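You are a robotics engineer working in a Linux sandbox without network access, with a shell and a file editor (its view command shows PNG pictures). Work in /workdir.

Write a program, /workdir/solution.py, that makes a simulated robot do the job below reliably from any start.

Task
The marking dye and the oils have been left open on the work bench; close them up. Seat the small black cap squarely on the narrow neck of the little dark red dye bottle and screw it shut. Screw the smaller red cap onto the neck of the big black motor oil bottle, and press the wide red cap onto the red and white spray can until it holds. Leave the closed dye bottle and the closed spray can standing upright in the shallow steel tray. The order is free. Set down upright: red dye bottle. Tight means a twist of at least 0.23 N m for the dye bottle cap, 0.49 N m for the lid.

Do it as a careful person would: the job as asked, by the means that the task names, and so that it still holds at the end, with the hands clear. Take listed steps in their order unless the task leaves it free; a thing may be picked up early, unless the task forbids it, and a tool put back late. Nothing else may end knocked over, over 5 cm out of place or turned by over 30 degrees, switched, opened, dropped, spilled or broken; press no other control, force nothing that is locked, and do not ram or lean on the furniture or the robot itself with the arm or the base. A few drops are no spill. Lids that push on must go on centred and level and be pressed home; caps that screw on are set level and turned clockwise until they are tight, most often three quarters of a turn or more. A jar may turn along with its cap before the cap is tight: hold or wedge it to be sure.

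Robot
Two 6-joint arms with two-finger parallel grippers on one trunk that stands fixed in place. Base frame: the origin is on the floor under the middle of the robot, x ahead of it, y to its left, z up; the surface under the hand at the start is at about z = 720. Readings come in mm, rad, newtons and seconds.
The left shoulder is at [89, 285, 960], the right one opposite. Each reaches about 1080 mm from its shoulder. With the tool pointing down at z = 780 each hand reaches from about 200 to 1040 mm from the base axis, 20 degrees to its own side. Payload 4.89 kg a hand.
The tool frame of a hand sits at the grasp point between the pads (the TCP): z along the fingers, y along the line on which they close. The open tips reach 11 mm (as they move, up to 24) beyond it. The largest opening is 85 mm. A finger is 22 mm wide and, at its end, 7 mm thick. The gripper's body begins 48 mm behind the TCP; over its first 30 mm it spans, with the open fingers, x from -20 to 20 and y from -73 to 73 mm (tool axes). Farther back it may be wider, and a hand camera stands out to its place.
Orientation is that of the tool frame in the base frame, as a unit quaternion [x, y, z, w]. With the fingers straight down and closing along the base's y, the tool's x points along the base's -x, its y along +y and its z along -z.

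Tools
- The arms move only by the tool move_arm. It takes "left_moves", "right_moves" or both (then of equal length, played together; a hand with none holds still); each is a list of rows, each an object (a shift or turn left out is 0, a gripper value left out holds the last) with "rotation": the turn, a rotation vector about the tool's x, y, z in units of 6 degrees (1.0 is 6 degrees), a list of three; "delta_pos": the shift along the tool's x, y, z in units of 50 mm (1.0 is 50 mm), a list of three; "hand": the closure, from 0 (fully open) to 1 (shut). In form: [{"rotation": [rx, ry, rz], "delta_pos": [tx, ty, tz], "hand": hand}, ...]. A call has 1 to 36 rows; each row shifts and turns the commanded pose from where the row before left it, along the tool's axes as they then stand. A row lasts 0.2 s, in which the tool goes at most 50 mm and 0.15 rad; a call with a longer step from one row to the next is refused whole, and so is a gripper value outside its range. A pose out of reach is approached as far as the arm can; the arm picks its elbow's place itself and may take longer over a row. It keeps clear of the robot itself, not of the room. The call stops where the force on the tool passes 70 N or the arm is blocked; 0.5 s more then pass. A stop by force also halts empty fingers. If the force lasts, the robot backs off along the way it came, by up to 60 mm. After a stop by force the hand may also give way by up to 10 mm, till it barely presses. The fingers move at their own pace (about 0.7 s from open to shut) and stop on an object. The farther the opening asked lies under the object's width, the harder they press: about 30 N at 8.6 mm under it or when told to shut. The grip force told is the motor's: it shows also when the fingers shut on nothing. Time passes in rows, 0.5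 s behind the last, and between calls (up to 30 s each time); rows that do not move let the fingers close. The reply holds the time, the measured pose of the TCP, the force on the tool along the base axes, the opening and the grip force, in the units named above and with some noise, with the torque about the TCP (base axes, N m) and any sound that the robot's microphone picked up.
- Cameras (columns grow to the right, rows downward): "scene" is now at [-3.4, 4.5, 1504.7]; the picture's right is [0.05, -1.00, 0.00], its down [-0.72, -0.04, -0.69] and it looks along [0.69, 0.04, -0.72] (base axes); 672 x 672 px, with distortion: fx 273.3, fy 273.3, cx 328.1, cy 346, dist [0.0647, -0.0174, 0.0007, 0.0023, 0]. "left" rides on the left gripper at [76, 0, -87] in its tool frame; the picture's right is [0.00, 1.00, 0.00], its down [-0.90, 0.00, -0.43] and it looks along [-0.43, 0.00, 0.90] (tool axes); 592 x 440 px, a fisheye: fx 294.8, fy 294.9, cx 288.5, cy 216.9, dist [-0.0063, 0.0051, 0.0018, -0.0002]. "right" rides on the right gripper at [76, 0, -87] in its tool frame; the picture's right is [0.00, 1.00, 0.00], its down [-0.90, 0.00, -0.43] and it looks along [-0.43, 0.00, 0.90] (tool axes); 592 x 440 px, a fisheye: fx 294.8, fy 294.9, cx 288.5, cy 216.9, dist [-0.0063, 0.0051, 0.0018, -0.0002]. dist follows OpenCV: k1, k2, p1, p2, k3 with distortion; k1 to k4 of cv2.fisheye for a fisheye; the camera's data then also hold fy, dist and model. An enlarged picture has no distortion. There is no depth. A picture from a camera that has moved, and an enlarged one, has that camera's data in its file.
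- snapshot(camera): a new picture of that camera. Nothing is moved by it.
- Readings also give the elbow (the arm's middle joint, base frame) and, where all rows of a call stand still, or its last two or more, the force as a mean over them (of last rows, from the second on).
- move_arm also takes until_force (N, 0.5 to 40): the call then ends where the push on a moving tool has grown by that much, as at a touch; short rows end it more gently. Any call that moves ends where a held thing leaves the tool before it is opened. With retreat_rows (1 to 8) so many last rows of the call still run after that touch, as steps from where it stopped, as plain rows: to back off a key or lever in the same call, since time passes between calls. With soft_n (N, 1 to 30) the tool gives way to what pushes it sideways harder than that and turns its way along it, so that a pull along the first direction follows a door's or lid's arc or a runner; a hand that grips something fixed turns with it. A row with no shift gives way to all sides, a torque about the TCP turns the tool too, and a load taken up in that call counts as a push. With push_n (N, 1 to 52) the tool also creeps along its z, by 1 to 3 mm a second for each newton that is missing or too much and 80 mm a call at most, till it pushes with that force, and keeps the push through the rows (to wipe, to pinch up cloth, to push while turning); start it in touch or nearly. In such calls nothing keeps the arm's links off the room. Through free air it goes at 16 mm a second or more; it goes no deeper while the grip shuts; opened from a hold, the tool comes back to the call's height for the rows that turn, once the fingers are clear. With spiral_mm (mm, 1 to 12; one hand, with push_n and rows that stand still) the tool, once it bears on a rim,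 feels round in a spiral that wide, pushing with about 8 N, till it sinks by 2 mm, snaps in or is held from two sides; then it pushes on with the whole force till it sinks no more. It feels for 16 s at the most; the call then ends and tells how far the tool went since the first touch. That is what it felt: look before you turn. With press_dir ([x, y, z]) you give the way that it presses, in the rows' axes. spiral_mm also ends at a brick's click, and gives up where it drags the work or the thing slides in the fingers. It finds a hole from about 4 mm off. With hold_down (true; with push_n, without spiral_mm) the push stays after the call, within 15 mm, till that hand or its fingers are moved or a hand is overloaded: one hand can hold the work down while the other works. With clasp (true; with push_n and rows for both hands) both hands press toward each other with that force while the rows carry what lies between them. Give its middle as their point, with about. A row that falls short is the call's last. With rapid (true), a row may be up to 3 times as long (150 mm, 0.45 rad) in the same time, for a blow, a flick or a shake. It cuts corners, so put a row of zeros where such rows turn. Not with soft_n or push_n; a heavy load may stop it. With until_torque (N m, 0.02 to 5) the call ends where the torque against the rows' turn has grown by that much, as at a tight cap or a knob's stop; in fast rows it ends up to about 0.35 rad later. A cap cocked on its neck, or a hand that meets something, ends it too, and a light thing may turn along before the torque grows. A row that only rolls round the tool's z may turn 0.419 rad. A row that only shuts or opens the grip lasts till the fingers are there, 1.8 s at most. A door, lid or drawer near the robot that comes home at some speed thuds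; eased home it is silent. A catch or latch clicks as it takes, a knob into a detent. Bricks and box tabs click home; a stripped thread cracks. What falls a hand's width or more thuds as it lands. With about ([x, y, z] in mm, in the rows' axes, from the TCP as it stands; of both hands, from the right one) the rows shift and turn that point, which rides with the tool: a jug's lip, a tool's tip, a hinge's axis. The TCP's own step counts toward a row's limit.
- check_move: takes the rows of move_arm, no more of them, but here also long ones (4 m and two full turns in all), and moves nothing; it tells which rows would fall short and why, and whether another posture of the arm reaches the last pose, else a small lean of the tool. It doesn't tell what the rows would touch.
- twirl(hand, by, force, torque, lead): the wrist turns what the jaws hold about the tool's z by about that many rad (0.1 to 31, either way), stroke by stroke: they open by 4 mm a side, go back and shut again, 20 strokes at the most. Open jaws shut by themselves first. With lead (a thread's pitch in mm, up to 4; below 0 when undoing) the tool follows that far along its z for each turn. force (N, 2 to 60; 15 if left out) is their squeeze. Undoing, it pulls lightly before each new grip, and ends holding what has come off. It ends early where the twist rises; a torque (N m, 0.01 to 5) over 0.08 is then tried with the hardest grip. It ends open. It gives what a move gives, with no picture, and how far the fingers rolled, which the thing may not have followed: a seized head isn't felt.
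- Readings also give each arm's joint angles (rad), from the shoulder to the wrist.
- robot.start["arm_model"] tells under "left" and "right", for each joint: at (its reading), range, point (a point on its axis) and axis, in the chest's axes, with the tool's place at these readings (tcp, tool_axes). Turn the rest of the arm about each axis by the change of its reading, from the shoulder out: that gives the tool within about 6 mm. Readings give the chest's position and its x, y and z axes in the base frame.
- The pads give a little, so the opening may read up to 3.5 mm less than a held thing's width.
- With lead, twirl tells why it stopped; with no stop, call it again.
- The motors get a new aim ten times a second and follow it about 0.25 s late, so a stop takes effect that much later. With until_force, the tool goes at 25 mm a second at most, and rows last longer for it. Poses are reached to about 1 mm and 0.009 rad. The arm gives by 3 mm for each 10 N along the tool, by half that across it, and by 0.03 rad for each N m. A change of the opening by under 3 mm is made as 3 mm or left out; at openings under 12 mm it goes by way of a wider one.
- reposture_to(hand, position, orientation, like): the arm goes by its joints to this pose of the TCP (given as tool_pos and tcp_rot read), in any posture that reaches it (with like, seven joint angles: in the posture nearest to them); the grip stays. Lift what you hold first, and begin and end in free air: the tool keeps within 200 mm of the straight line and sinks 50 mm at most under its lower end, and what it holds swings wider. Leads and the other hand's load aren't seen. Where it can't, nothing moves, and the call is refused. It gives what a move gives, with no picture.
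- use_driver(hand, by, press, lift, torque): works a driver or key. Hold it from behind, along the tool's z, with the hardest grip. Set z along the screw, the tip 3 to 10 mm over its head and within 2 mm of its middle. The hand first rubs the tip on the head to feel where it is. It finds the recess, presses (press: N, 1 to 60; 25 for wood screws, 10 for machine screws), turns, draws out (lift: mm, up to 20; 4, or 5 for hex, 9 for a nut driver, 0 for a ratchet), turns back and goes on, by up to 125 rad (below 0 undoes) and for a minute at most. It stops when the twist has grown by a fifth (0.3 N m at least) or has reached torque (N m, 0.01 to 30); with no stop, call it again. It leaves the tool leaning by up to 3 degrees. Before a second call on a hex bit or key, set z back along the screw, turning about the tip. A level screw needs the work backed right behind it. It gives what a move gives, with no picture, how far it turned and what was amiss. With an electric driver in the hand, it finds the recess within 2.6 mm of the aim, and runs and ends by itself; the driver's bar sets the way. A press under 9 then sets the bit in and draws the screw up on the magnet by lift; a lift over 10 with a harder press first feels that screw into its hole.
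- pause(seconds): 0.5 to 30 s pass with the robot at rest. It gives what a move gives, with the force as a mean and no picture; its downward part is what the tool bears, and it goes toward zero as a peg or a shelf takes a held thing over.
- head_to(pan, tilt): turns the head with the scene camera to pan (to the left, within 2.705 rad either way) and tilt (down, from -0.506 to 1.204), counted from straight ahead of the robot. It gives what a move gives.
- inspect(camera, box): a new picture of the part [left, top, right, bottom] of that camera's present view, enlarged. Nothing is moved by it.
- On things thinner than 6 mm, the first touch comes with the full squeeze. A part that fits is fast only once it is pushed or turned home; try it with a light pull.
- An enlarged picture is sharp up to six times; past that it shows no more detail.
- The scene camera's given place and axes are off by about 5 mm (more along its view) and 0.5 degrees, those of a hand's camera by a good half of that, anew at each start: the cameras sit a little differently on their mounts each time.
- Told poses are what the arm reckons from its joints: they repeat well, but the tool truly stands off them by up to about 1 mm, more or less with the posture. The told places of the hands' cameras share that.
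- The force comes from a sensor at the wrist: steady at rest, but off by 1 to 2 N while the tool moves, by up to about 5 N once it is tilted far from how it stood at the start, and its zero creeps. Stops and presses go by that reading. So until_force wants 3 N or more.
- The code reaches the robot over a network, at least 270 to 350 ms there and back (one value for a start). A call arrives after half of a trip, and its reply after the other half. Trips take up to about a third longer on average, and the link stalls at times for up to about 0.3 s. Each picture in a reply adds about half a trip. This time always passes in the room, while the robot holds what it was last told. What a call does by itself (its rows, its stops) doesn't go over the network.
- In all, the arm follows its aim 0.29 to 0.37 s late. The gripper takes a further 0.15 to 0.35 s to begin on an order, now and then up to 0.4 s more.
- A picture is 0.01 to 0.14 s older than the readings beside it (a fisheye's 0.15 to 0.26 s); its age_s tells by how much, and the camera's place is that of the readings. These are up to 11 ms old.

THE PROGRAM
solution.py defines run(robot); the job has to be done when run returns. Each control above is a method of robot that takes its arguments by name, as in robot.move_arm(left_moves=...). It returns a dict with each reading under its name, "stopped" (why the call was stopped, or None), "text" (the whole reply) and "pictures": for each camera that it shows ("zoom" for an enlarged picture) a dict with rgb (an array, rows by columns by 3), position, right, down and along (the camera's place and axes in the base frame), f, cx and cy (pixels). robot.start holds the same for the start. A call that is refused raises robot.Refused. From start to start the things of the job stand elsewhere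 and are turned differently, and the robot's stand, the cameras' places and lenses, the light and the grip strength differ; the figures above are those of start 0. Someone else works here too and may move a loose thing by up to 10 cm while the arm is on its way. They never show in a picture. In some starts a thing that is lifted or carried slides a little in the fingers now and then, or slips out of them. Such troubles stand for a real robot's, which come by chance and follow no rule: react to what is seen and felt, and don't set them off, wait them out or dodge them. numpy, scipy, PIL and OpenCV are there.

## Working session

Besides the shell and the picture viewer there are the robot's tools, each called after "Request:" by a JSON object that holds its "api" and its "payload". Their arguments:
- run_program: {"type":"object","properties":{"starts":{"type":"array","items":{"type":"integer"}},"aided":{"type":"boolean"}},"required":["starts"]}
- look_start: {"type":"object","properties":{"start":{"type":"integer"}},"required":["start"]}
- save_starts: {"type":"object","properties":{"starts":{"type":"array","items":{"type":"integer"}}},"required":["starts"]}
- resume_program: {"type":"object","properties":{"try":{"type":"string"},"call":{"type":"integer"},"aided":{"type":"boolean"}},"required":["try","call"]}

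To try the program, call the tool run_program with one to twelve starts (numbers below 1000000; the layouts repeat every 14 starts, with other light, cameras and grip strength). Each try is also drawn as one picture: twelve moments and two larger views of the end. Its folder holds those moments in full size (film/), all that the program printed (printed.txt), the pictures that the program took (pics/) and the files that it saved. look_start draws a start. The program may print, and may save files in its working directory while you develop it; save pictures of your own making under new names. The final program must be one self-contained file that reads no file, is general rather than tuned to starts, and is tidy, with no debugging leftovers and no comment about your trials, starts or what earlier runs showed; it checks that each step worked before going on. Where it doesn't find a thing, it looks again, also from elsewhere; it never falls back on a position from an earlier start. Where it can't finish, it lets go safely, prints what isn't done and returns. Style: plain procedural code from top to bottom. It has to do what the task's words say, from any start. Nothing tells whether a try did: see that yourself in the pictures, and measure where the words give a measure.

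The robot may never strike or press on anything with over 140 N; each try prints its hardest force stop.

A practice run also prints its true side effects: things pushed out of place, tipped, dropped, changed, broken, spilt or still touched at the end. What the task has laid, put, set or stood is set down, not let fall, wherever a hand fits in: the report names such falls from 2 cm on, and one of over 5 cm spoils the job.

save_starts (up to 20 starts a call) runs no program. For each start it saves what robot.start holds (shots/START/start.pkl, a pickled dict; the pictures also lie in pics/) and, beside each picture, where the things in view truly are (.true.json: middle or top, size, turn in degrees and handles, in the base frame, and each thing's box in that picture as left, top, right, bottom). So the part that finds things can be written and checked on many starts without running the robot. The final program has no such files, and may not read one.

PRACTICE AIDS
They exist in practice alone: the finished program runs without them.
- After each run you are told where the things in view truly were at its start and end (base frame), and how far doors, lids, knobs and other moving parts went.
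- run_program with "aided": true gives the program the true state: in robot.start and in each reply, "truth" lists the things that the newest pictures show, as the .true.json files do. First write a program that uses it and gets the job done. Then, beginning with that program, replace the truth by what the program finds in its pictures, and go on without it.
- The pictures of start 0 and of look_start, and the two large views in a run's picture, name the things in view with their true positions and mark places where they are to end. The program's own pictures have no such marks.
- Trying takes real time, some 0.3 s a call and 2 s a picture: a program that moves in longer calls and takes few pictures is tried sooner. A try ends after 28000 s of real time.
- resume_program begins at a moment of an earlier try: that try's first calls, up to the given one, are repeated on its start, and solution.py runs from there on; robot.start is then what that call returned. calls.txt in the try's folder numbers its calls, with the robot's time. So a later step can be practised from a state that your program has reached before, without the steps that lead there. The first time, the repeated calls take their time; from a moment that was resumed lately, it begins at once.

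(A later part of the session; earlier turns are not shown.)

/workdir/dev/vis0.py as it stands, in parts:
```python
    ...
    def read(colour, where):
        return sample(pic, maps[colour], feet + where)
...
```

Request:
{"api": "run_program", "payload": {"starts": [142,144,145,146,147,148,149,150,151,152,153,154], "aided": true}}

```text
start 142: the program ran to its end; ended at 1236 s after 678 calls; force stops 0; side effects: lubricant/cap was dropped, not set down; oil bottle/cap was dropped, not set down; red flask/cap was dropped, not set down; picture: runs/039_start142/film.png
truly, at the start (base frame, mm): marking dye bottle middle [335.0, 273.0, 789.0], turned 95.0 degrees; steel parts tray middle [799.0, 208.0, 731.0], turned 95.0 degrees; motor oil bottle middle [365.0, -15.0, 831.0], turned -115.0 degrees; penetrating oil can middle [326.0, -181.0, 801.0], turned 97.0 degrees; worn dressing stone middle [765.0, 575.0, 1059.0], turned -65.0 degrees; worn dressing stone middle [780.0, 650.0, 1055.0], turned -100.0 degrees; worn dressing stone middle [865.0, 605.0, 1057.0], turned -55.0 degrees; bench scale middle [547.0, 240.0, 729.0], turned -90.0 degrees; long tee wrench middle [753.0, 504.0, 790.0], turned -104.0 degrees; middle tee wrench middle [830.0, 494.0, 805.0], turned -52.0 degrees; bench scale tare button middle [461.0, 185.0, 739.0], slid to -0.0 (shut 0.0, open 2.0); steel pipe foot middle [640.0, -150.0, 759.0], turned -90.0 degrees; sanding drum middle [945.0, 572.0, 1051.0], turned -90.0 degrees; short tee wrench middle [899.0, 498.0, 828.0], turned -28.0 degrees; wire brush middle [572.0, 65.0, 740.0], turned 0.0 degrees; steel tee bracket middle [515.0, -280.0, 757.0], turned -86.0 degrees
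truly, at the end (base frame, mm): marking dye bottle middle [796.0, 266.0, 793.0], turned 45.0 degrees; steel parts tray middle [799.0, 208.0, 731.0], turned 95.0 degrees; motor oil bottle middle [363.0, -15.0, 831.0], turned -115.0 degrees; penetrating oil can middle [803.0, 150.0, 805.0], turned -133.0 degrees; worn dressing stone middle [765.0, 575.0, 1059.0], turned -65.0 degrees; steel tee bracket middle [515.0, -280.0, 757.0], turned -86.0 degrees; lid middle [363.0, -15.0, 936.0], turned 4.0 degrees; earth magnet middle [648.0, -426.0, 755.0], turned -115.0 degrees; drive wheel middle [650.0, -665.0, 850.0], turned to 0.0 degrees (shut 0.0, open 360.0)
truly, parts that move: bench scale tare button slides from 0 (shut) to 2 (open) mm: -0 at the start, -0 to -0 on the way, -0 at the end; drive wheel turns from 0 (shut) to 360 (open) degrees: 0 at the start, 0 to 0 on the way, 0 at the end
put_cap_on: the right hand was stopped: dropped
put_cap_on: the right hand was stopped: dropped
put_cap_on: the left hand was stopped: dropped

start 144: the program ran to its end; ended at 2236 s after 1438 calls; force stops 0; side effects: oil bottle/cap on the floor; lubricant/cap was dropped, not set down; red flask/cap was dropped, not set down; oil bottle/cap was dropped, not set down; picture: runs/039_start144/film.png
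truly, at the start (base frame, mm): marking dye bottle middle [380.0, 252.0, 789.0], turned 131.0 degrees; steel parts tray middle [863.0, 234.0, 731.0], turned 1.0 degrees; motor oil bottle middle [377.0, -145.0, 831.0], turned 96.0 degrees; penetrating oil can middle [410.0, -267.0, 801.0], turned 86.0 degrees; steel tee bracket middle [615.0, -330.0, 757.0], turned -86.0 degrees; pliers middle [616.0, -73.0, 728.0], turned 5.0 degrees; bench scale middle [574.0, 190.0, 729.0], turned -90.0 degrees; steel pipe foot middle [740.0, -200.0, 759.0], turned -90.0 degrees; bench scale tare button middle [488.0, 135.0, 739.0], slid to -0.0 (shut 0.0, open 2.0); lid middle [274.0, -140.0, 743.0], turned -90.0 degrees; steel base plate middle [745.0, -335.0, 736.0], turned -93.0 degrees; wire brush middle [599.0, 15.0, 740.0], turned 0.0 degrees; worn dressing stone middle [865.0, 525.0, 1059.0], turned -65.0 degrees
truly, at the end (base frame, mm): marking dye bottle middle [927.0, 238.0, 793.0], turned 129.0 degrees; steel parts tray middle [863.0, 234.0, 731.0], turned 1.0 degrees; motor oil bottle middle [377.0, -145.0, 831.0], turned 96.0 degrees; penetrating oil can middle [410.0, -267.0, 801.0], turned 86.0 degrees; steel tee bracket middle [615.0, -330.0, 757.0], turned -86.0 degrees
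truly, parts that move: bench scale tare button slides from 0 (shut) to 2 (open) mm: -0 at the start, -0 to -0 on the way, -0 at the end
put_cap_on: the right hand was stopped: dropped
put_cap_on: the can cap is not where it was
put_cap_on: the can cap is not where it was
put_cap_on: the can cap is not where it was
put_cap_on: the can cap is not where it was
put_cap_on: the can cap is not where it was
put_cap_on: the can cap is not where it was
put_cap_on: the can cap is not where it was
Not done: press the cap on the spray can
put_cap_on: the left hand was stopped: dropped
put_cap_on: the oil cap is not where it was
put_cap_on: the oil cap is not where it was
put_cap_on: the oil cap is not where it was
put_cap_on: the oil cap is not where it was
put_cap_on: the oil cap is not where it was
put_cap_on: the oil cap is not where it was
put_cap_on: the oil cap is not where it was
Not done: set the cap on the oil bottle
put_cap_on: the left hand was stopped: dropped
Not done: stand the spray can in the tray
stand_in_tray: the dye has slid down in the fingers
stand_in_tray: the dye has slid down in the fingers
Not done: screw the oil bottle shut

start 145: the program ran to its end; ended at 1545 s after 925 calls; force stops 0; side effects: red flask/cap on the floor; red flask/cap was dropped, not set down; oil bottle/cap was dropped, not set down; lubricant/cap was dropped, not set down; picture: runs/039_start145/film.png
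truly, at the start (base frame, mm): marking dye bottle middle [352.0, 244.0, 789.0], turned 35.0 degrees; steel parts tray middle [847.0, 251.0, 731.0], turned -81.0 degrees; motor oil bottle middle [428.0, 49.0, 831.0], turned 75.0 degrees; penetrating oil can middle [422.0, -363.0, 801.0], turned -84.0 degrees; steel tee bracket middle [565.0, -280.0, 757.0], turned -86.0 degrees; steel base plate middle [695.0, -285.0, 736.0], turned -93.0 degrees; earth magnet middle [698.0, -426.0, 755.0], turned -115.0 degrees; steel pipe foot middle [690.0, -150.0, 759.0], turned -90.0 degrees; steel lug middle [810.0, -180.0, 735.0], turned -75.0 degrees; angle iron offcut middle [825.0, -350.0, 735.0], turned -96.0 degrees; bench scale tare button middle [522.0, 185.0, 739.0], slid to -0.0 (shut 0.0, open 2.0); bench scale middle [608.0, 240.0, 729.0], turned -90.0 degrees; pliers middle [650.0, -23.0, 728.0], turned 5.0 degrees; wire brush middle [633.0, 65.0, 740.0], turned 0.0 degrees
truly, at the end (base frame, mm): marking dye bottle middle [352.0, 244.0, 789.0], turned 35.0 degrees; steel parts tray middle [847.0, 251.0, 731.0], turned -81.0 degrees; motor oil bottle middle [429.0, 49.0, 831.0], turned 74.0 degrees; penetrating oil can middle [838.0, 307.0, 805.0], turned -23.0 degrees; steel tee bracket middle [565.0, -280.0, 757.0], turned -86.0 degrees
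truly, parts that move: bench scale tare button slides from 0 (shut) to 2 (open) mm: -0 at the start, -0 to -0 on the way, -0 at the end; drive wheel turns from 0 (shut) to 360 (open) degrees: 0 at the start, 0 to 0 on the way, 0 at the end; torch trigger slides from 0 (shut) to 5 (open) mm: -0 at the start, -0 to -0 on the way, -0 at the end; bench grinder start button slides from 0 (shut) to 5 (open) mm: -0 at the start, -0 to -0 on the way, -0 at the end
put_cap_on: the right hand was stopped: dropped
put_cap_on: the left hand was stopped: dropped
put_cap_on: the left hand was stopped: dropped
put_cap_on: the dye cap is not where it was
put_cap_on: the dye cap is not where it was
put_cap_on: the dye cap is not where it was
put_cap_on: the dye cap is not where it was
put_cap_on: the dye cap is not where it was
put_cap_on: the dye cap is not where it was
put_cap_on: the dye cap is not where it was
Not done: set the cap on the dye bottle
Not done: screw the dye bottle shut
Not done: stand the dye bottle in the tray

start 146: the program ran to its end; ended at 1247 s after 690 calls; force stops 0; side effects: red flask/cap was dropped, not set down; lubricant/cap was dropped, not set down; oil bottle/cap was dropped, not set down; picture: runs/039_start146/film.png
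truly, at the start (base frame, mm): marking dye bottle middle [268.0, 288.0, 789.0], turned -84.0 degrees; steel parts tray middle [827.0, 184.0, 731.0], turned -86.0 degrees; motor oil bottle middle [320.0, 57.0, 831.0], turned 64.0 degrees; penetrating oil can middle [380.0, -105.0, 801.0], turned 109.0 degrees; pliers middle [572.0, -23.0, 728.0], turned 5.0 degrees; wire brush middle [555.0, 65.0, 740.0], turned 0.0 degrees
truly, at the end (base frame, mm): marking dye bottle middle [820.0, 242.0, 793.0], turned -164.0 degrees; steel parts tray middle [827.0, 184.0, 731.0], turned -86.0 degrees; motor oil bottle middle [320.0, 55.0, 831.0], turned 64.0 degrees; penetrating oil can middle [826.0, 124.0, 805.0], turned 69.0 degrees; steel tee bracket middle [565.0, -280.0, 757.0], turned -86.0 degrees
truly, parts that move: bench scale tare button slides from 0 (shut) to 2 (open) mm: -0 at the start, -0 to -0 on the way, -0 at the end
put_cap_on: the right hand was stopped: dropped
put_cap_on: the left hand was stopped: dropped
put_cap_on: the left hand was stopped: dropped

start 147: the program ran to its end; ended at 1761 s after 1036 calls; force stops 0; side effects: red flask/cap on the floor; red flask/cap was dropped, not set down; oil bottle/cap was dropped, not set down; lubricant/cap was dropped, not set down; picture: runs/039_start147/film.png
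truly, at the start (base frame, mm): marking dye bottle middle [264.0, 204.0, 789.0], turned -90.0 degrees; steel parts tray middle [878.0, 250.0, 731.0], turned 92.0 degrees; motor oil bottle middle [455.0, -84.0, 831.0], turned 128.0 degrees; penetrating oil can middle [383.0, -218.0, 801.0], turned 12.0 degrees; bench scale middle [648.0, 240.0, 729.0], turned -90.0 degrees; bench scale tare button middle [562.0, 185.0, 739.0], slid to -0.0 (shut 0.0, open 2.0); worn dressing stone middle [865.0, 575.0, 1059.0], turned -65.0 degrees; wire brush middle [673.0, 65.0, 740.0], turned 0.0 degrees; long tee wrench middle [853.0, 504.0, 790.0], turned -104.0 degrees
truly, at the end (base frame, mm): marking dye bottle middle [264.0, 204.0, 789.0], turned -90.0 degrees; steel parts tray middle [878.0, 250.0, 731.0], turned 92.0 degrees; motor oil bottle middle [456.0, -83.0, 831.0], turned 127.0 degrees; penetrating oil can middle [383.0, -218.0, 801.0], turned 12.0 degrees; lid middle [456.0, -83.0, 936.0], turned 119.0 degrees; steel tee bracket middle [615.0, -280.0, 757.0], turned -86.0 degrees
truly, parts that move: bench scale tare button slides from 0 (shut) to 2 (open) mm: -0 at the start, -0 to -0 on the way, -0 at the end
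put_cap_on: the right hand was stopped: dropped
put_cap_on: the right hand has no room
put_cap_on: the right hand has no room
put_cap_on: the right hand has no room
put_cap_on: the right hand has no room
put_cap_on: the right hand has no room
put_cap_on: the right hand has no room
put_cap_on: the right hand has no room
Not done: press the cap on the spray can
put_cap_on: the right hand was stopped: dropped
put_cap_on: the left hand was stopped: dropped
put_cap_on: the dye cap is not where it was
put_cap_on: the dye cap is not where it was
put_cap_on: the dye cap is not where it was
put_cap_on: the dye cap is not where it was
put_cap_on: the dye cap is not where it was
put_cap_on: the dye cap is not where it was
put_cap_on: the dye cap is not where it was
Not done: set the cap on the dye bottle
Not done: stand the spray can in the tray
Not done: screw the dye bottle shut
Not done: stand the dye bottle in the tray

start 148: the program ran to its end; ended at 1587 s after 806 calls; force stops 0; side effects: red flask/cap was dropped, not set down; lubricant/cap was dropped, not set down; oil bottle/cap was dropped, not set down; picture: runs/039_start148/film.png
truly, at the start (base frame, mm): marking dye bottle middle [312.0, 133.0, 789.0], turned 2.0 degrees; steel parts tray middle [831.0, 167.0, 731.0], turned -99.0 degrees; motor oil bottle middle [388.0, -51.0, 831.0], turned 26.0 degrees; penetrating oil can middle [310.0, -222.0, 801.0], turned 74.0 degrees; steel tee bracket middle [565.0, -280.0, 757.0], turned -86.0 degrees; bench scale middle [526.0, 240.0, 729.0], turned -90.0 degrees; bench scale tare button middle [440.0, 185.0, 739.0], slid to -0.0 (shut 0.0, open 2.0)
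truly, at the end (base frame, mm): marking dye bottle middle [841.0, 228.0, 793.0], turned -58.0 degrees; steel parts tray middle [831.0, 167.0, 731.0], turned -99.0 degrees; motor oil bottle middle [389.0, -51.0, 831.0], turned 25.0 degrees; penetrating oil can middle [817.0, 115.0, 805.0], turned -176.0 degrees; lid middle [389.0, -51.0, 936.0], turned -92.0 degrees; steel tee bracket middle [565.0, -280.0, 757.0], turned -86.0 degrees; worn dressing stone middle [815.0, 575.0, 1059.0], turned -65.0 degrees
truly, parts that move: bench scale tare button slides from 0 (shut) to 2 (open) mm: -0 at the start, -0 to -0 on the way, -0 at the end; torch trigger slides from 0 (shut) to 5 (open) mm: -0 at the start, -0 to -0 on the way, -0 at the end; drive wheel turns from 0 (shut) to 360 (open) degrees: 0 at the start, 0 to 0 on the way, 0 at the end; bench grinder start button slides from 0 (shut) to 5 (open) mm: -0 at the start, -0 to -0 on the way, -0 at the end; bench grinder stop button slides from 0 (shut) to 5 (open) mm: -0 at the start, -0 to -0 on the way, -0 at the end
put_cap_on: the right hand was stopped: dropped
put_cap_on: the right hand was stopped: dropped
put_cap_on: the left hand was stopped: dropped

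start 149: the program ran to its end; ended at 1539 s after 780 calls; force stops 0; side effects: red flask/cap was dropped, not set down; oil bottle/cap was dropped, not set down; lubricant/cap was dropped, not set down; picture: runs/039_start149/film.png
truly, at the start (base frame, mm): marking dye bottle middle [388.0, 215.0, 789.0], turned -12.0 degrees; steel parts tray middle [844.0, 160.0, 731.0], turned -94.0 degrees; motor oil bottle middle [412.0, -117.0, 831.0], turned 82.0 degrees; penetrating oil can middle [228.0, -239.0, 801.0], turned -36.0 degrees; bench scale middle [589.0, 190.0, 729.0], turned -90.0 degrees; worn dressing stone middle [815.0, 525.0, 1059.0], turned -65.0 degrees; bench scale tare button middle [503.0, 135.0, 739.0], slid to -0.0 (shut 0.0, open 2.0); steel tee bracket middle [565.0, -330.0, 757.0], turned -86.0 degrees; wire brush middle [614.0, 15.0, 740.0], turned 0.0 degrees; long tee wrench middle [803.0, 454.0, 790.0], turned -104.0 degrees; middle tee wrench middle [880.0, 444.0, 805.0], turned -52.0 degrees; steel base plate middle [695.0, -335.0, 736.0], turned -93.0 degrees; worn dressing stone middle [830.0, 600.0, 1055.0], turned -100.0 degrees; steel pipe foot middle [690.0, -200.0, 759.0], turned -90.0 degrees; worn dressing stone middle [915.0, 555.0, 1057.0], turned -55.0 degrees; earth magnet middle [698.0, -476.0, 755.0], turned -115.0 degrees
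truly, at the end (base frame, mm): marking dye bottle middle [847.0, 217.0, 793.0], turned -43.0 degrees; steel parts tray middle [844.0, 160.0, 731.0], turned -94.0 degrees; motor oil bottle middle [412.0, -117.0, 831.0], turned 81.0 degrees; penetrating oil can middle [843.0, 101.0, 805.0], turned 23.0 degrees; lid middle [412.0, -117.0, 936.0], turned -1.0 degrees; steel tee bracket middle [565.0, -330.0, 757.0], turned -86.0 degrees; worn dressing stone middle [815.0, 525.0, 1059.0], turned -65.0 degrees
truly, parts that move: bench scale tare button slides from 0 (shut) to 2 (open) mm: -0 at the start, -0 to -0 on the way, -0 at the end; torch trigger slides from 0 (shut) to 5 (open) mm: -0 at the start, -0 to -0 on the way, -0 at the end
put_cap_on: the right hand was stopped: dropped
put_cap_on: the right hand was stopped: dropped
put_cap_on: the left hand was stopped: dropped

start 150: the program ran to its end; ended at 1817 s after 1089 calls; force stops 0; side effects: oil bottle/cap is still touched; lubricant/cap was dropped, not set down; oil bottle/cap was dropped, not set down; red flask/cap was dropped, not set down; picture: runs/039_start150/film.png
truly, at the start (base frame, mm): marking dye bottle middle [293.0, 159.0, 789.0], turned -167.0 degrees; steel parts tray middle [830.0, 156.0, 731.0], turned -179.0 degrees; motor oil bottle middle [349.0, -44.0, 831.0], turned 87.0 degrees; penetrating oil can middle [415.0, -371.0, 801.0], turned 88.0 degrees; bench scale tare button middle [508.0, 85.0, 739.0], slid to -0.0 (shut 0.0, open 2.0); bench scale middle [594.0, 140.0, 729.0], turned -90.0 degrees; steel tee bracket middle [565.0, -380.0, 757.0], turned -86.0 degrees; worn dressing stone middle [815.0, 475.0, 1059.0], turned -65.0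 degrees
truly, at the end (base frame, mm): marking dye bottle middle [771.0, 151.0, 793.0], turned -168.0 degrees; steel parts tray middle [830.0, 156.0, 731.0], turned -179.0 degrees; motor oil bottle middle [349.0, -44.0, 831.0], turned 87.0 degrees; penetrating oil can middle [891.0, 157.0, 805.0], turned -163.0 degrees; steel tee bracket middle [565.0, -380.0, 757.0], turned -86.0 degrees; worn dressing stone middle [815.0, 475.0, 1059.0], turned -65.0 degrees
truly, parts that move: bench scale tare button slides from 0 (shut) to 2 (open) mm: -0 at the start, -0 to -0 on the way, -0 at the end; drive wheel turns from 0 (shut) to 360 (open) degrees: 0 at the start, 0 to 0 on the way, 0 at the end
put_cap_on: the right hand was stopped: dropped
put_cap_on: the right hand was stopped: dropped
put_cap_on: the oil cap is not where it was
put_cap_on: the oil cap is not where it was
put_cap_on: the oil cap is not where it was
put_cap_on: the oil cap is not where it was
put_cap_on: the oil cap is not where it was
put_cap_on: the oil cap is not where it was
put_cap_on: the oil cap is not where it was
Not done: set the cap on the oil bottle
put_cap_on: the left hand was stopped: dropped
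measure: the oil cap is not where it was
Not done: screw the oil bottle shut

start 151: the program ran to its end; ended at 1259 s after 678 calls; force stops 0; side effects: oil bottle/cap was dropped, not set down; red flask/cap was dropped, not set down; lubricant/cap was dropped, not set down; picture: runs/039_start151/film.png
truly, at the start (base frame, mm): marking dye bottle middle [464.0, 227.0, 789.0], turned -85.0 degrees; steel parts tray middle [968.0, 115.0, 731.0], turned 165.0 degrees; motor oil bottle middle [449.0, -20.0, 831.0], turned -80.0 degrees; penetrating oil can middle [388.0, -198.0, 801.0], turned -114.0 degrees; lid middle [357.0, -90.0, 743.0], turned -90.0 degrees; steel tee bracket middle [715.0, -280.0, 757.0], turned -86.0 degrees; pliers middle [699.0, -23.0, 728.0], turned 5.0 degrees
truly, at the end (base frame, mm): marking dye bottle middle [909.0, 138.0, 793.0], turned -86.0 degrees; steel parts tray middle [968.0, 115.0, 731.0], turned 165.0 degrees; motor oil bottle middle [449.0, -20.0, 831.0], turned -80.0 degrees; penetrating oil can middle [1022.0, 101.0, 805.0], turned -74.0 degrees; lid middle [449.0, -20.0, 936.0], turned 10.0 degrees
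truly, parts that move: bench scale tare button slides from 0 (shut) to 2 (open) mm: -0 at the start, -0 to -0 on the way, -0 at the end
put_cap_on: the right hand was stopped: dropped
put_cap_on: the right hand was stopped: dropped
put_cap_on: the left hand was stopped: dropped

start 152: the program ran to its end; ended at 2156 s after 1410 calls; force stops 0; side effects: oil bottle/cap on the floor; lubricant/cap was dropped, not set down; red flask/cap was dropped, not set down; oil bottle/cap was dropped, not set down; picture: runs/039_start152/film.png
truly, at the start (base frame, mm): marking dye bottle middle [318.0, 268.0, 789.0], turned 28.0 degrees; steel parts tray middle [898.0, 152.0, 731.0], turned 101.0 degrees; motor oil bottle middle [424.0, 53.0, 831.0], turned 144.0 degrees; penetrating oil can middle [413.0, -102.0, 801.0], turned -155.0 degrees; bench scale tare button middle [524.0, 231.0, 739.0], slid to -0.0 (shut 0.0, open 2.0); bench scale middle [610.0, 286.0, 729.0], turned -90.0 degrees; steel tee bracket middle [615.0, -280.0, 757.0], turned -86.0 degrees; steel pipe foot middle [740.0, -150.0, 759.0], turned -90.0 degrees; pliers middle [652.0, 23.0, 728.0], turned 5.0 degrees; worn dressing stone middle [865.0, 575.0, 1059.0], turned -65.0 degrees; lid middle [310.0, -44.0, 743.0], turned -90.0 degrees; wire brush middle [635.0, 111.0, 740.0], turned 0.0 degrees; steel base plate middle [745.0, -285.0, 736.0], turned -93.0 degrees; dye bottle cap middle [330.0, 196.0, 727.0], turned -90.0 degrees
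truly, at the end (base frame, mm): marking dye bottle middle [318.0, 268.0, 789.0], turned 28.0 degrees; steel parts tray middle [898.0, 152.0, 731.0], turned 101.0 degrees; motor oil bottle middle [424.0, 53.0, 831.0], turned 144.0 degrees; penetrating oil can middle [413.0, -102.0, 801.0], turned -155.0 degrees; steel tee bracket middle [615.0, -280.0, 757.0], turned -86.0 degrees
truly, parts that move: bench scale tare button slides from 0 (shut) to 2 (open) mm: -0 at the start, -0 to -0 on the way, -0 at the end
put_cap_on: the right hand was stopped: dropped
put_cap_on: the can cap is not where it was
put_cap_on: the can cap is not where it was
put_cap_on: the can cap is not where it was
put_cap_on: the can cap is not where it was
put_cap_on: the can cap is not where it was
put_cap_on: the can cap is not where it was
put_cap_on: the can cap is not where it was
Not done: press the cap on the spray can
put_cap_on: the left hand was stopped: dropped
put_cap_on: the oil cap is not where it was
measure: the oil cap is not where it was
put_cap_on: the oil cap is not where it was
put_cap_on: the oil cap is not where it was
put_cap_on: the oil cap is not where it was
put_cap_on: the oil cap is not where it was
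put_cap_on: the oil cap is not where it was
put_cap_on: the oil cap is not where it was
Not done: set the cap on the oil bottle
put_cap_on: the left hand was stopped: dropped
put_cap_on: the dye cap is not where it was
put_cap_on: the dye cap is not where it was
put_cap_on: the dye cap is not where it was
put_cap_on: the dye cap is not where it was
put_cap_on: the dye cap is not where it was
put_cap_on: the dye cap is not where it was
put_cap_on: the dye cap is not where it was
Not done: set the cap on the dye bottle
Not done: stand the spray can in the tray
Not done: screw the dye bottle shut
Not done: stand the dye bottle in the tray
Not done: screw the oil bottle shut

start 153: the program ran to its end; ended at 1487 s after 768 calls; force stops 0; side effects: oil bottle/cap was dropped, not set down; lubricant/cap was dropped, not set down; red flask/cap was dropped, not set down; picture: runs/039_start153/film.png
truly, at the start (base frame, mm): marking dye bottle middle [263.0, 187.0, 789.0], turned -9.0 degrees; steel parts tray middle [900.0, 184.0, 731.0], turned -86.0 degrees; motor oil bottle middle [409.0, 84.0, 831.0], turned 102.0 degrees; penetrating oil can middle [466.0, -104.0, 801.0], turned -46.0 degrees; pliers middle [652.0, -25.0, 728.0], turned 5.0 degrees; worn dressing stone middle [865.0, 525.0, 1059.0], turned -65.0 degrees; bench scale tare button middle [524.0, 183.0, 739.0], slid to -0.0 (shut 0.0, open 2.0); steel pipe foot middle [740.0, -200.0, 759.0], turned -90.0 degrees; bench scale middle [610.0, 238.0, 729.0], turned -90.0 degrees; wire brush middle [635.0, 63.0, 740.0], turned 0.0 degrees; steel tee bracket middle [615.0, -330.0, 757.0], turned -86.0 degrees; lid middle [310.0, -92.0, 743.0], turned -90.0 degrees
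truly, at the end (base frame, mm): marking dye bottle middle [896.0, 246.0, 793.0], turned -88.0 degrees; steel parts tray middle [900.0, 184.0, 731.0], turned -86.0 degrees; motor oil bottle middle [408.0, 85.0, 831.0], turned 101.0 degrees; penetrating oil can middle [904.0, 129.0, 805.0], turned -75.0 degrees; steel tee bracket middle [615.0, -330.0, 757.0], turned -86.0 degrees
truly, parts that move: bench scale tare button slides from 0 (shut) to 2 (open) mm: -0 at the start, -0 to -0 on the way, -0 at the end
put_cap_on: the right hand was stopped: dropped
put_cap_on: the left hand was stopped: dropped
put_cap_on: the left hand was stopped: dropped

start 154: the program ran to its end; ended at 3582 s after 2063 calls; force stops 0; side effects: lubricant/cap was dropped, not set down; red flask/cap was dropped, not set down; oil bottle/cap was dropped, not set down; picture: runs/039_start154/film.png
truly, at the start (base frame, mm): marking dye bottle middle [514.0, 305.0, 789.0], turned 32.0 degrees; steel parts tray middle [956.0, 210.0, 731.0], turned -88.0 degrees; motor oil bottle middle [594.0, -20.0, 831.0], turned -174.0 degrees; penetrating oil can middle [402.0, -253.0, 801.0], turned 98.0 degrees; lid middle [451.0, -90.0, 743.0], turned -90.0 degrees; dye bottle cap middle [471.0, 150.0, 727.0], turned -90.0 degrees; bench scale tare button middle [665.0, 185.0, 739.0], slid to -0.0 (shut 0.0, open 2.0); lid middle [441.0, 50.0, 731.0], turned -90.0 degrees; steel tee bracket middle [715.0, -280.0, 757.0], turned -86.0 degrees
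truly, at the end (base frame, mm): marking dye bottle middle [504.0, 233.0, 789.0], turned 32.0 degrees; steel parts tray middle [956.0, 210.0, 731.0], turned -88.0 degrees; motor oil bottle middle [594.0, -20.0, 831.0], turned -174.0 degrees; penetrating oil can middle [962.0, 149.0, 805.0], turned 151.0 degrees; dye bottle cap middle [504.0, 233.0, 856.0], turned 13.0 degrees
truly, parts that move: bench scale tare button slides from 0 (shut) to 2 (open) mm: -0 at the start, -0 to -0 on the way, -0 at the end
put_cap_on: the right hand was stopped: dropped
put_cap_on: the right hand was stopped: dropped
put_cap_on: the oil cap is not where it was
put_cap_on: the oil cap is not where it was
put_cap_on: the oil cap is not where it was
put_cap_on: the oil cap is not where it was
put_cap_on: the oil cap is not where it was
put_cap_on: the oil cap is not where it was
put_cap_on: the oil cap is not where it was
Not done: set the cap on the oil bottle
put_cap_on: the left hand was stopped: dropped
stand_in_tray: something is in the way under the can
stand_in_tray: something is in the way under the can
stand_in_tray: something is in the way under the can
stand_in_tray: the left hand has no room
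stand_in_tray: the left hand has no room
stand_in_tray: the left hand has no room
stand_in_tray: the left hand has no room
stand_in_tray: the left hand has no room
stand_in_tray: the left hand has no room
stand_in_tray: the left hand has no room
stand_in_tray: the left hand has no room
Not done: stand the dye bottle in the tray
Not done: screw the oil bottle shut
```

```bash
cd /workdir; for d in runs/039_*; do echo "$(basename $d)"; grep "FAULT\|UPTURNED\|SHORT\|LEFT\|END" $d/log.txt | sed -E 's/F\[.*g[0-9]+//; s/END.*/END/' | cut -c1-130 | awk '!s[$2 $3 $4 $5]++'; done
```

```text
039_start142
 201 FAULT drop can cap 6 r [ 267.8 -106.8 1030.2  -19.8   -0.1]  [247.0, -92.0, 743.0] 0
 233 UPTURNED can cap False can cap 0.87 0
 416 FAULT drop oil cap 12 r [ 402.7   28.3 1044.4   29.9   -0.1]  [302.0, 58.0, 731.0] 0
 459 UPTURNED oil cap False oil cap 0.80 0
 635 FAULT drop dye cap 12 l [ 390.8  255.4 1029.9    0.2    0.2]  [310.0, 186.0, 727.0] 0
 668 UPTURNED dye cap False dye cap 0.79 0
1236 END
039_start144
 204 FAULT drop can cap 15 r [ 467.2 -219.4 1008.3   39.8   -0.3]  [441.0, -141.0, 752.0] 90
 257 UPTURNED can cap False can cap 0.02 90
 853 FAULT drop oil cap 5 l [ 264.3   -0.6 1030.9   10.3    0.2]  [264.0, 1.0, 801.0] 0
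 910 UPTURNED oil cap False oil cap 0.02 0
1519 FAULT drop dye cap 14 l [ 448.2  257.8 1030.    10.3   -0. ]  [387.0, 193.0, 727.0] 0
1589 UPTURNED dye cap False dye cap 0.82 0
2236 END
039_start145
 230 FAULT drop can cap 11 r [ 415.5 -234.5 1030.4   49.8   -0.1]  [362.0, -164.0, 743.0] 0
 263 UPTURNED can cap False can cap 0.88 0
 447 FAULT drop oil cap 8 l [ 345.4   73.7 1035.3   80.1   -0. ]  [311.0, 42.0, 731.0] 0
 482 UPTURNED oil cap False oil cap 0.81 0
 654 FAULT drop dye cap 16 l [418.3 281.8 984.4  30.3   0.1]  [328.0, 150.0, 799.0] 0
 709 UPTURNED dye cap False dye cap 0.03 0
1545 END
039_start146
 217 FAULT drop can cap 9 r [ 342.6 -104.4 1030.2   -9.8   -0.2]  [266.0, -109.0, 743.0] 0
 250 UPTURNED can cap False can cap 0.88 0
 429 FAULT drop oil cap 15 l [ 393.7   70.1 1046.6   10.    -0.2]  [386.0, 55.0, 731.0] 0
 453 UPTURNED oil cap False oil cap 0.78 0
 654 FAULT drop dye cap 6 l [ 253.4  159.3 1030.4  -70.4   -0.3]  [249.0, 152.0, 727.0] 0
 673 UPTURNED dye cap False dye cap 0.81 0
1247 END
039_start147
 216 FAULT drop can cap 15 r [ 421.  -151.4  985.6   60.    -0. ]  [385.0, -145.0, 743.0] 0
 247 UPTURNED can cap False can cap 0.85 0
 671 FAULT drop oil cap 17 r [ 529.8  -70.7 1045.8   10.1   -0.1]  [326.0, 65.0, 731.0] 180
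 716 UPTURNED oil cap True oil cap 0.72 180
 855 UPTURNED oil cap False oil cap 0.83 0
1049 FAULT drop dye cap 14 l [ 198.5  166.2  961.2 -149.9   -0. ]  [364.0, 165.0, 796.0] 0
1107 UPTURNED dye cap False dye cap 0.13 0
1761 END
039_start148
 210 FAULT drop can cap 10 r [ 321.8 -188.6 1029.8  -20.3    0. ]  [304.0, -11.0, 743.0] 0
 243 UPTURNED can cap False can cap 0.86 0
 431 FAULT drop oil cap 16 r [ 455.3  -60.9 1044.3   -9.6    0.2]  [342.0, 35.0, 731.0] 180
 465 UPTURNED oil cap True oil cap 0.76 180
 613 UPTURNED oil cap False oil cap 0.79 0
 788 FAULT drop dye cap 8 l [ 260.7  183.7 1031.   130.1   -0.2]  [235.0, 153.0, 727.0] 180
 825 UPTURNED dye cap True dye cap 0.82 180
 973 UPTURNED dye cap False dye cap 0.81 0
1587 END
039_start149
 211 FAULT drop can cap 6 r [ 293.5 -168.6 1029.8   10.     0. ]  [401.0, -320.0, 743.0] 180
 244 UPTURNED can cap True can cap 0.92 180
 390 UPTURNED can cap False can cap 0.85 0
 576 FAULT drop oil cap 8 r [ 325.2  -28.2 1033.   -10.     0.1]  [285.0, -2.0, 731.0] 0
 611 UPTURNED oil cap False oil cap 0.78 0
 785 FAULT drop dye cap 6 l [ 315.4  105.7 1029.4   -0.1   -0.2]  [308.0, 105.0, 727.0] 180
 804 UPTURNED dye cap True dye cap 0.85 180
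 944 UPTURNED dye cap False dye cap 0.82 0
1539 END
039_start150
 208 FAULT drop can cap 8 r [ 357.5 -245.8 1030.5   10.1   -0.3]  [279.0, -187.0, 743.0] 0
 243 UPTURNED can cap False can cap 0.88 0
 428 FAULT drop oil cap 11 r [ 415.5  -44.4 1045.2    0.    -0.9]  [174.0, -108.0, 739.0] 81
 484 UPTURNED oil cap False oil cap 0.03 81
1094 FAULT drop dye cap 14 l [ 319.4  230.  1023.    69.8   -0.1]  [317.0, 207.0, 727.0] 0
1168 UPTURNED dye cap False dye cap 0.75 0
1817 END
039_start151
 202 FAULT drop can cap 8 r [ 418.8 -126.5 1030.5   60.     0.3]  [355.0, -89.0, 743.0] 0
 235 UPTURNED can cap False can cap 0.83 0
 413 FAULT drop oil cap 11 r [ 491.7   13.6 1042.7   19.8    0.3]  [379.0, 42.0, 731.0] 0
 456 UPTURNED oil cap False oil cap 0.83 0
 624 FAULT drop dye cap 13 l [ 535.8  200.7 1029.9  -20.1    0.1]  [487.0, 179.0, 727.0] 0
 659 UPTURNED dye cap False dye cap 0.82 0
1258 END
039_start152
 219 FAULT drop can cap 10 r [ 438.   -84.4 1031.1    0.2   -0.1]  [360.0, 23.0, 752.0] 90
 276 UPTURNED can cap False can cap 0.00 90
 893 FAULT drop oil cap 16 l [ 495.9   79.5 1044.6   19.9   -0. ]  [299.0, 104.0, 801.0] 1
 951 UPTURNED oil cap False oil cap 0.03 1
1572 FAULT drop dye cap 13 l [ 330.1  343.5 1030.1   80.     0.1]  [330.0, 196.0, 797.0] 0
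1629 UPTURNED dye cap False dye cap 0.11 0
2156 END
039_start153
 218 FAULT drop can cap 5 r [ 319.   -93.  1030.4   -0.     0. ]  [315.0, -115.0, 743.0] 0
 253 UPTURNED can cap False can cap 0.86 0
 438 FAULT drop oil cap 15 l [ 473.1   47.6 1047.3  -29.7   -0.3]  [534.0, -60.0, 731.0] 180
 485 UPTURNED oil cap True oil cap 0.74 180
 639 UPTURNED oil cap False oil cap 0.77 0
 820 FAULT drop dye cap 8 l [ 333.1  191.3 1030.4   20.1    0.2]  [329.0, 148.0, 727.0] 0
 856 UPTURNED dye cap False dye cap 0.85 0
1487 END
039_start154
 231 FAULT drop can cap 8 r [ 453.6 -170.  1030.   -40.2   -0.4]  [417.0, -161.0, 743.0] 0
 267 UPTURNED can cap False can cap 0.88 0
 459 FAULT drop oil cap 17 r [ 658.3   17.8 1046.4   30.1    0. ]  [896.0, 240.0, 752.0] 168
 517 UPTURNED oil cap False oil cap 0.05 180
1143 FAULT drop dye cap 8 l [ 505.5  188.3 1030.4  -29.7   -0.2]  [469.0, 150.0, 727.0] 0
1216 UPTURNED dye cap False dye cap 0.83 0
3582 END
```

```bash
cd /workdir && grep -n "END" runs/039_start154/log.txt | cut -c1-700; grep -v "strip\|grip can\|grip dye\|pull" runs/039_start154/log.txt | cut -c1-190 | awk '$1>=1250 && $1<2700' | head -90
```

```text
492:3582 END {'dye': ([504.0, 233.0, 789.0], 0), 'tray': ([956.0, 210.0, 731.0], 0), 'oil': ([594.0, -20.0, 831.0], 0), 'can': ([962.0, 149.0, 805.0], 0), 'can cap': ([962.0, 149.0, 877.0], 0), 'dye cap': ([504.0, 233.0, 856.0], 0), 'oil cap': ([912.0, 238.0, 735.0], 180)}
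1254 locate l dye cap [468.6 149.6   0. ] err [-0.4 -0.4] z838 dye cap 0.83, dye cap 0.84
1261 confirm dye cap 0.85
1266 feel False l [ 468.5  149.3  745.5 -159.6    0.1] F[0.2 0.6 0. ] w48.1 g0 short 0.8
1280 glance dye True dye 0.92 l [ 442.7  278.2  962.4 -160.1    0.2] F[-0.4  1.  -0.3] w27.4 g37
1305 feel True l [ 514.6  301.7  884.4 -160.2    0.1] F[-0.2  0.7  0.5] w27.4 g37 short 26.9
1305 touch dye [ 1.2 -3.1  6.9] tilt 0
1316 feel True l [ 513.5  304.7  876.8 -159.7    0. ] F[-0.1  0.2 -0.1] w27.4 g37 short 19.3
1316 touch dye [ 0.  -0.1 -0.7] tilt 0
1330 feel True l [ 513.8  304.4  876.9 -159.7    0.1] F[-0.2  0.4  0.5] w27.4 g37 short 7.4
1334 == put_cap_on dye True 
1381 survey oil 0.70, closed can 0.80, closed dye 0.63, oil cap 0.03, oil cap* 0.26, oil cap 0.03, oil cap* 0.19, tray 0.70, oil cap 0.05, oil cap* 0.06, oil cap 0.04, oil cap* 0.07, oil cap
1388 tray [954. 208.  92.] err [-2. -2.] tray* 0.72
1412 locate r can [ 399.8 -252.7    0. ] err [-0.2  0.3] z985 closed can 0.89, closed can 0.88
1427 confirm closed can 0.66
1432 feel False l [ 395.9 -247.9  831.6  -49.9  -59.8] F[-3.4  0.5 -0.2] w85.1 g0 short 0.2
1495 feel True l [946.4 264.2 857.2  39.9 -59.9] F[-3.2 -1.4 -4.8] w65.5 g37 short 50.6
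1499 PRINT stand_in_tray: something is in the way under the can
1499 == stand_in_tray can False 
1526 feel True l [ 397.5 -250.   831.7  -49.8  -60.1] F[-2.9  0.1 -2.7] w65.5 g37 short 25.1
1579 survey oil 0.71, closed can 0.81, closed dye 0.62, oil cap 0.04, oil cap* 0.25, oil cap 0.03, oil cap* 0.19, tray 0.70, oil cap 0.04, oil cap* 0.06, oil cap 0.04, oil cap* 0.08, oil cap
1587 tray [955. 209.  92.] err [-1. -1.] tray* 0.72
1611 locate r can [ 400.1 -255.2    0. ] err [ 0.1 -0.2] z985 closed can 0.89, closed can 0.88
1626 confirm closed can 0.69
1631 feel False l [ 396.3 -250.9  831.3  -50.1  -60.1] F[-3.8  0.7 -0.3] w84.7 g0 short 0.4
1696 feel True l [952.7 261.3 857.2  39.5 -59.9] F[-2.9 -1.5 -5.2] w65.5 g36 short 50.8
1700 PRINT stand_in_tray: something is in the way under the can
1700 == stand_in_tray can False 
1729 feel True l [ 397.6 -252.4  831.3  -50.3  -60.1] F[-3.3  0.5 -2.8] w65.5 g36 short 24.9
1782 survey oil 0.71, closed can 0.80, closed dye 0.61, oil cap 0.03, oil cap* 0.25, oil cap 0.03, oil cap* 0.20, tray 0.70, oil cap 0.04, oil cap* 0.06, oil cap 0.04, oil cap* 0.06, oil cap
1789 tray [955. 209.  92.] err [-1. -1.] tray* 0.71
1813 locate r can [ 401.3 -257.     0. ] err [-0.7  0. ] z985 closed can 0.89, closed can 0.87
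1829 confirm closed can 0.67
1834 feel False l [ 397.8 -250.9  831.6  -50.   -60. ] F[-3.7  0.4  0. ] w84.7 g0 short 1.5
1896 feel True l [946.5 264.3 857.   40.  -59.9] F[-2.8 -1.7 -5.1] w65.5 g36 short 50.4
1900 PRINT stand_in_tray: something is in the way under the can
1900 == stand_in_tray can False 
1930 feel True l [ 398.8 -254.6  831.8  -50.   -59.8] F[-3.1  0.  -3. ] w65.5 g36 short 25.2
1978 search {'oil cap': ('oil cap', array([913., 238.,   0.]))} {'oil cap': ([912.0, 238.0, 735.0], 180)}
1978 survey oil 0.71, closed can 0.80, closed dye 0.62, oil cap 0.03, oil cap* 0.24, oil cap 0.03, oil cap* 0.19, tray 0.69, oil cap 0.04, oil cap* 0.06, oil cap 0.03, oil cap* 0.07, oil cap
1985 tray [956. 210.  92.] err [0. 0.] tray* 0.73
2009 locate r can [ 402.2 -259.6    0. ] err [0.2 0.4] z986 closed can 0.89, closed can 0.87
2024 confirm closed can 0.67
2029 feel False l [ 398.  -256.1  830.8  -50.1  -60.2] F[-3.8  0.4  0.1] w85.1 g0 short 1.3
2094 feel True l [956.2 149.1 834.5  -0.5 -60.4] F[-3.8 -1.7 -2.4] w65.1 g37 short 28.8
2098 confirm closed can 0.72
2111 tray [953. 206.  91.] err [-3. -4.] tray* 0.58
2111 == stand_in_tray can True 
2158 survey oil 0.70, closed dye 0.62, oil cap 0.19, oil cap* 0.08, oil cap 0.19, oil cap* 0.19, oil cap 0.01, oil cap* 0.06, oil cap 0.01, oil cap* 0.07, oil cap 0.07, oil cap* 0.04, oil ca
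2200 locate l dye [514.  304.5   0. ] err [-0.  -0.5] z963 closed dye 0.92, closed dye 0.92
2216 confirm closed dye 0.71
2221 feel False r [510.6 306.9 799.1 -30.1 -44.9] F[0.7 0.6 0.4] w85.1 g0 short 0.9
2274 feel True r [493.9 237.1 799.3 -30.  -44.9] F[ 0.1  0.2 -1.5] w55.5 g37 short 25.0
2278 confirm closed dye 0.64
2302 locate l dye [497.7 235.2   0. ] err [-0.3  0.2] z962 closed dye 0.92, closed dye 0.92
2313 confirm closed dye 0.62
2317 feel False l [498.  235.6 876.6 -10.1   0.2] F[ 0.4  0.3 -0.1] w42.5 g0 short 0.6
2334 feel False r [503.9 232.6 811.  -29.9  70.1] F[ 1.  -0.4  5.7] w85.1 g0 short 1.1
2341 roll 50 False
2353 roll 50 False
2365 roll 49 False
2376 roll 50 False
2387 roll 49 True
2407 twist 0.35 dye slack 0.04 stroke 50.0 l [498.7 235.8 875.9 -25.2  -0.1] F[ 0.3  0.3 -0.4] w27.8 g36
2422 == screw_tight dye True 
2467 survey oil 0.70, closed dye 0.78, oil cap 0.18, oil cap* 0.08, oil cap 0.19, oil cap* 0.19, oil cap 0.01, oil cap* 0.10, oil cap 0.01, oil cap* 0.05, oil cap 0.05, oil cap* 0.05, oil ca
2475 tray [954. 208.  92.] err [-2. -2.] tray* 0.57
2500 locate l dye [498.1 235.4   0. ] err [ 0.1 -0.6] z962 closed dye 0.92, closed dye 0.92
2507 confirm closed dye 0.63
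2512 feel False l [494.2 231.6 799.4  29.9 -45.2] F[-2.9 -1.6 -3.1] w85.1 g0 short 1.5
2550 PRINT stand_in_tray: the left hand has no room
2550 == stand_in_tray dye False 
2560 feel True l [494.7 231.6 799.4  30.  -45.3] F[-2.5 -1.3 -5.2] w55.5 g36 short 25.2
2611 survey oil 0.71, closed dye 0.78, oil cap 0.18, oil cap* 0.08, oil cap 0.18, oil cap* 0.18, oil cap 0.01, oil cap* 0.10, oil cap 0.01, oil cap* 0.06, oil cap 0.06, oil cap* 0.04, oil ca
2619 tray [952. 206.  91.] err [-4. -4.] tray* 0.57
2643 locate l dye [498.4 234.2   0. ] err [-0.6  0.2] z962 closed dye 0.92, closed dye 0.92
2650 confirm closed dye 0.62
2655 feel False l [493.5 231.2 799.7  30.2 -44.7] F[-3.  -1.3 -2.4] w85.1 g0 short 1.1
2694 PRINT stand_in_tray: the left hand has no room
2694 == stand_in_tray dye False 
```

```bash
cd /workdir && mkdir -p dev/old/src_039 && cp src/* dev/old/src_039/ && cat dev/mk.sh && sh dev/mk.sh && wc -l solution.py && awk 'length>120' solution.py | wc -l && grep -n -i -E "hook|dropcap|open\(|debug|truth" solution.py; cp solution.py dev/old/clean_040.py; python -c "import ast;ast.parse(open('solution.py').read())"
```

```text
cd /workdir; cat src/a_head.py src/b_arm.py src/c_move.py src/d_see.py src/e_look.py src/f_job.py $@ > solution.py
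1351 solution.py
0
```

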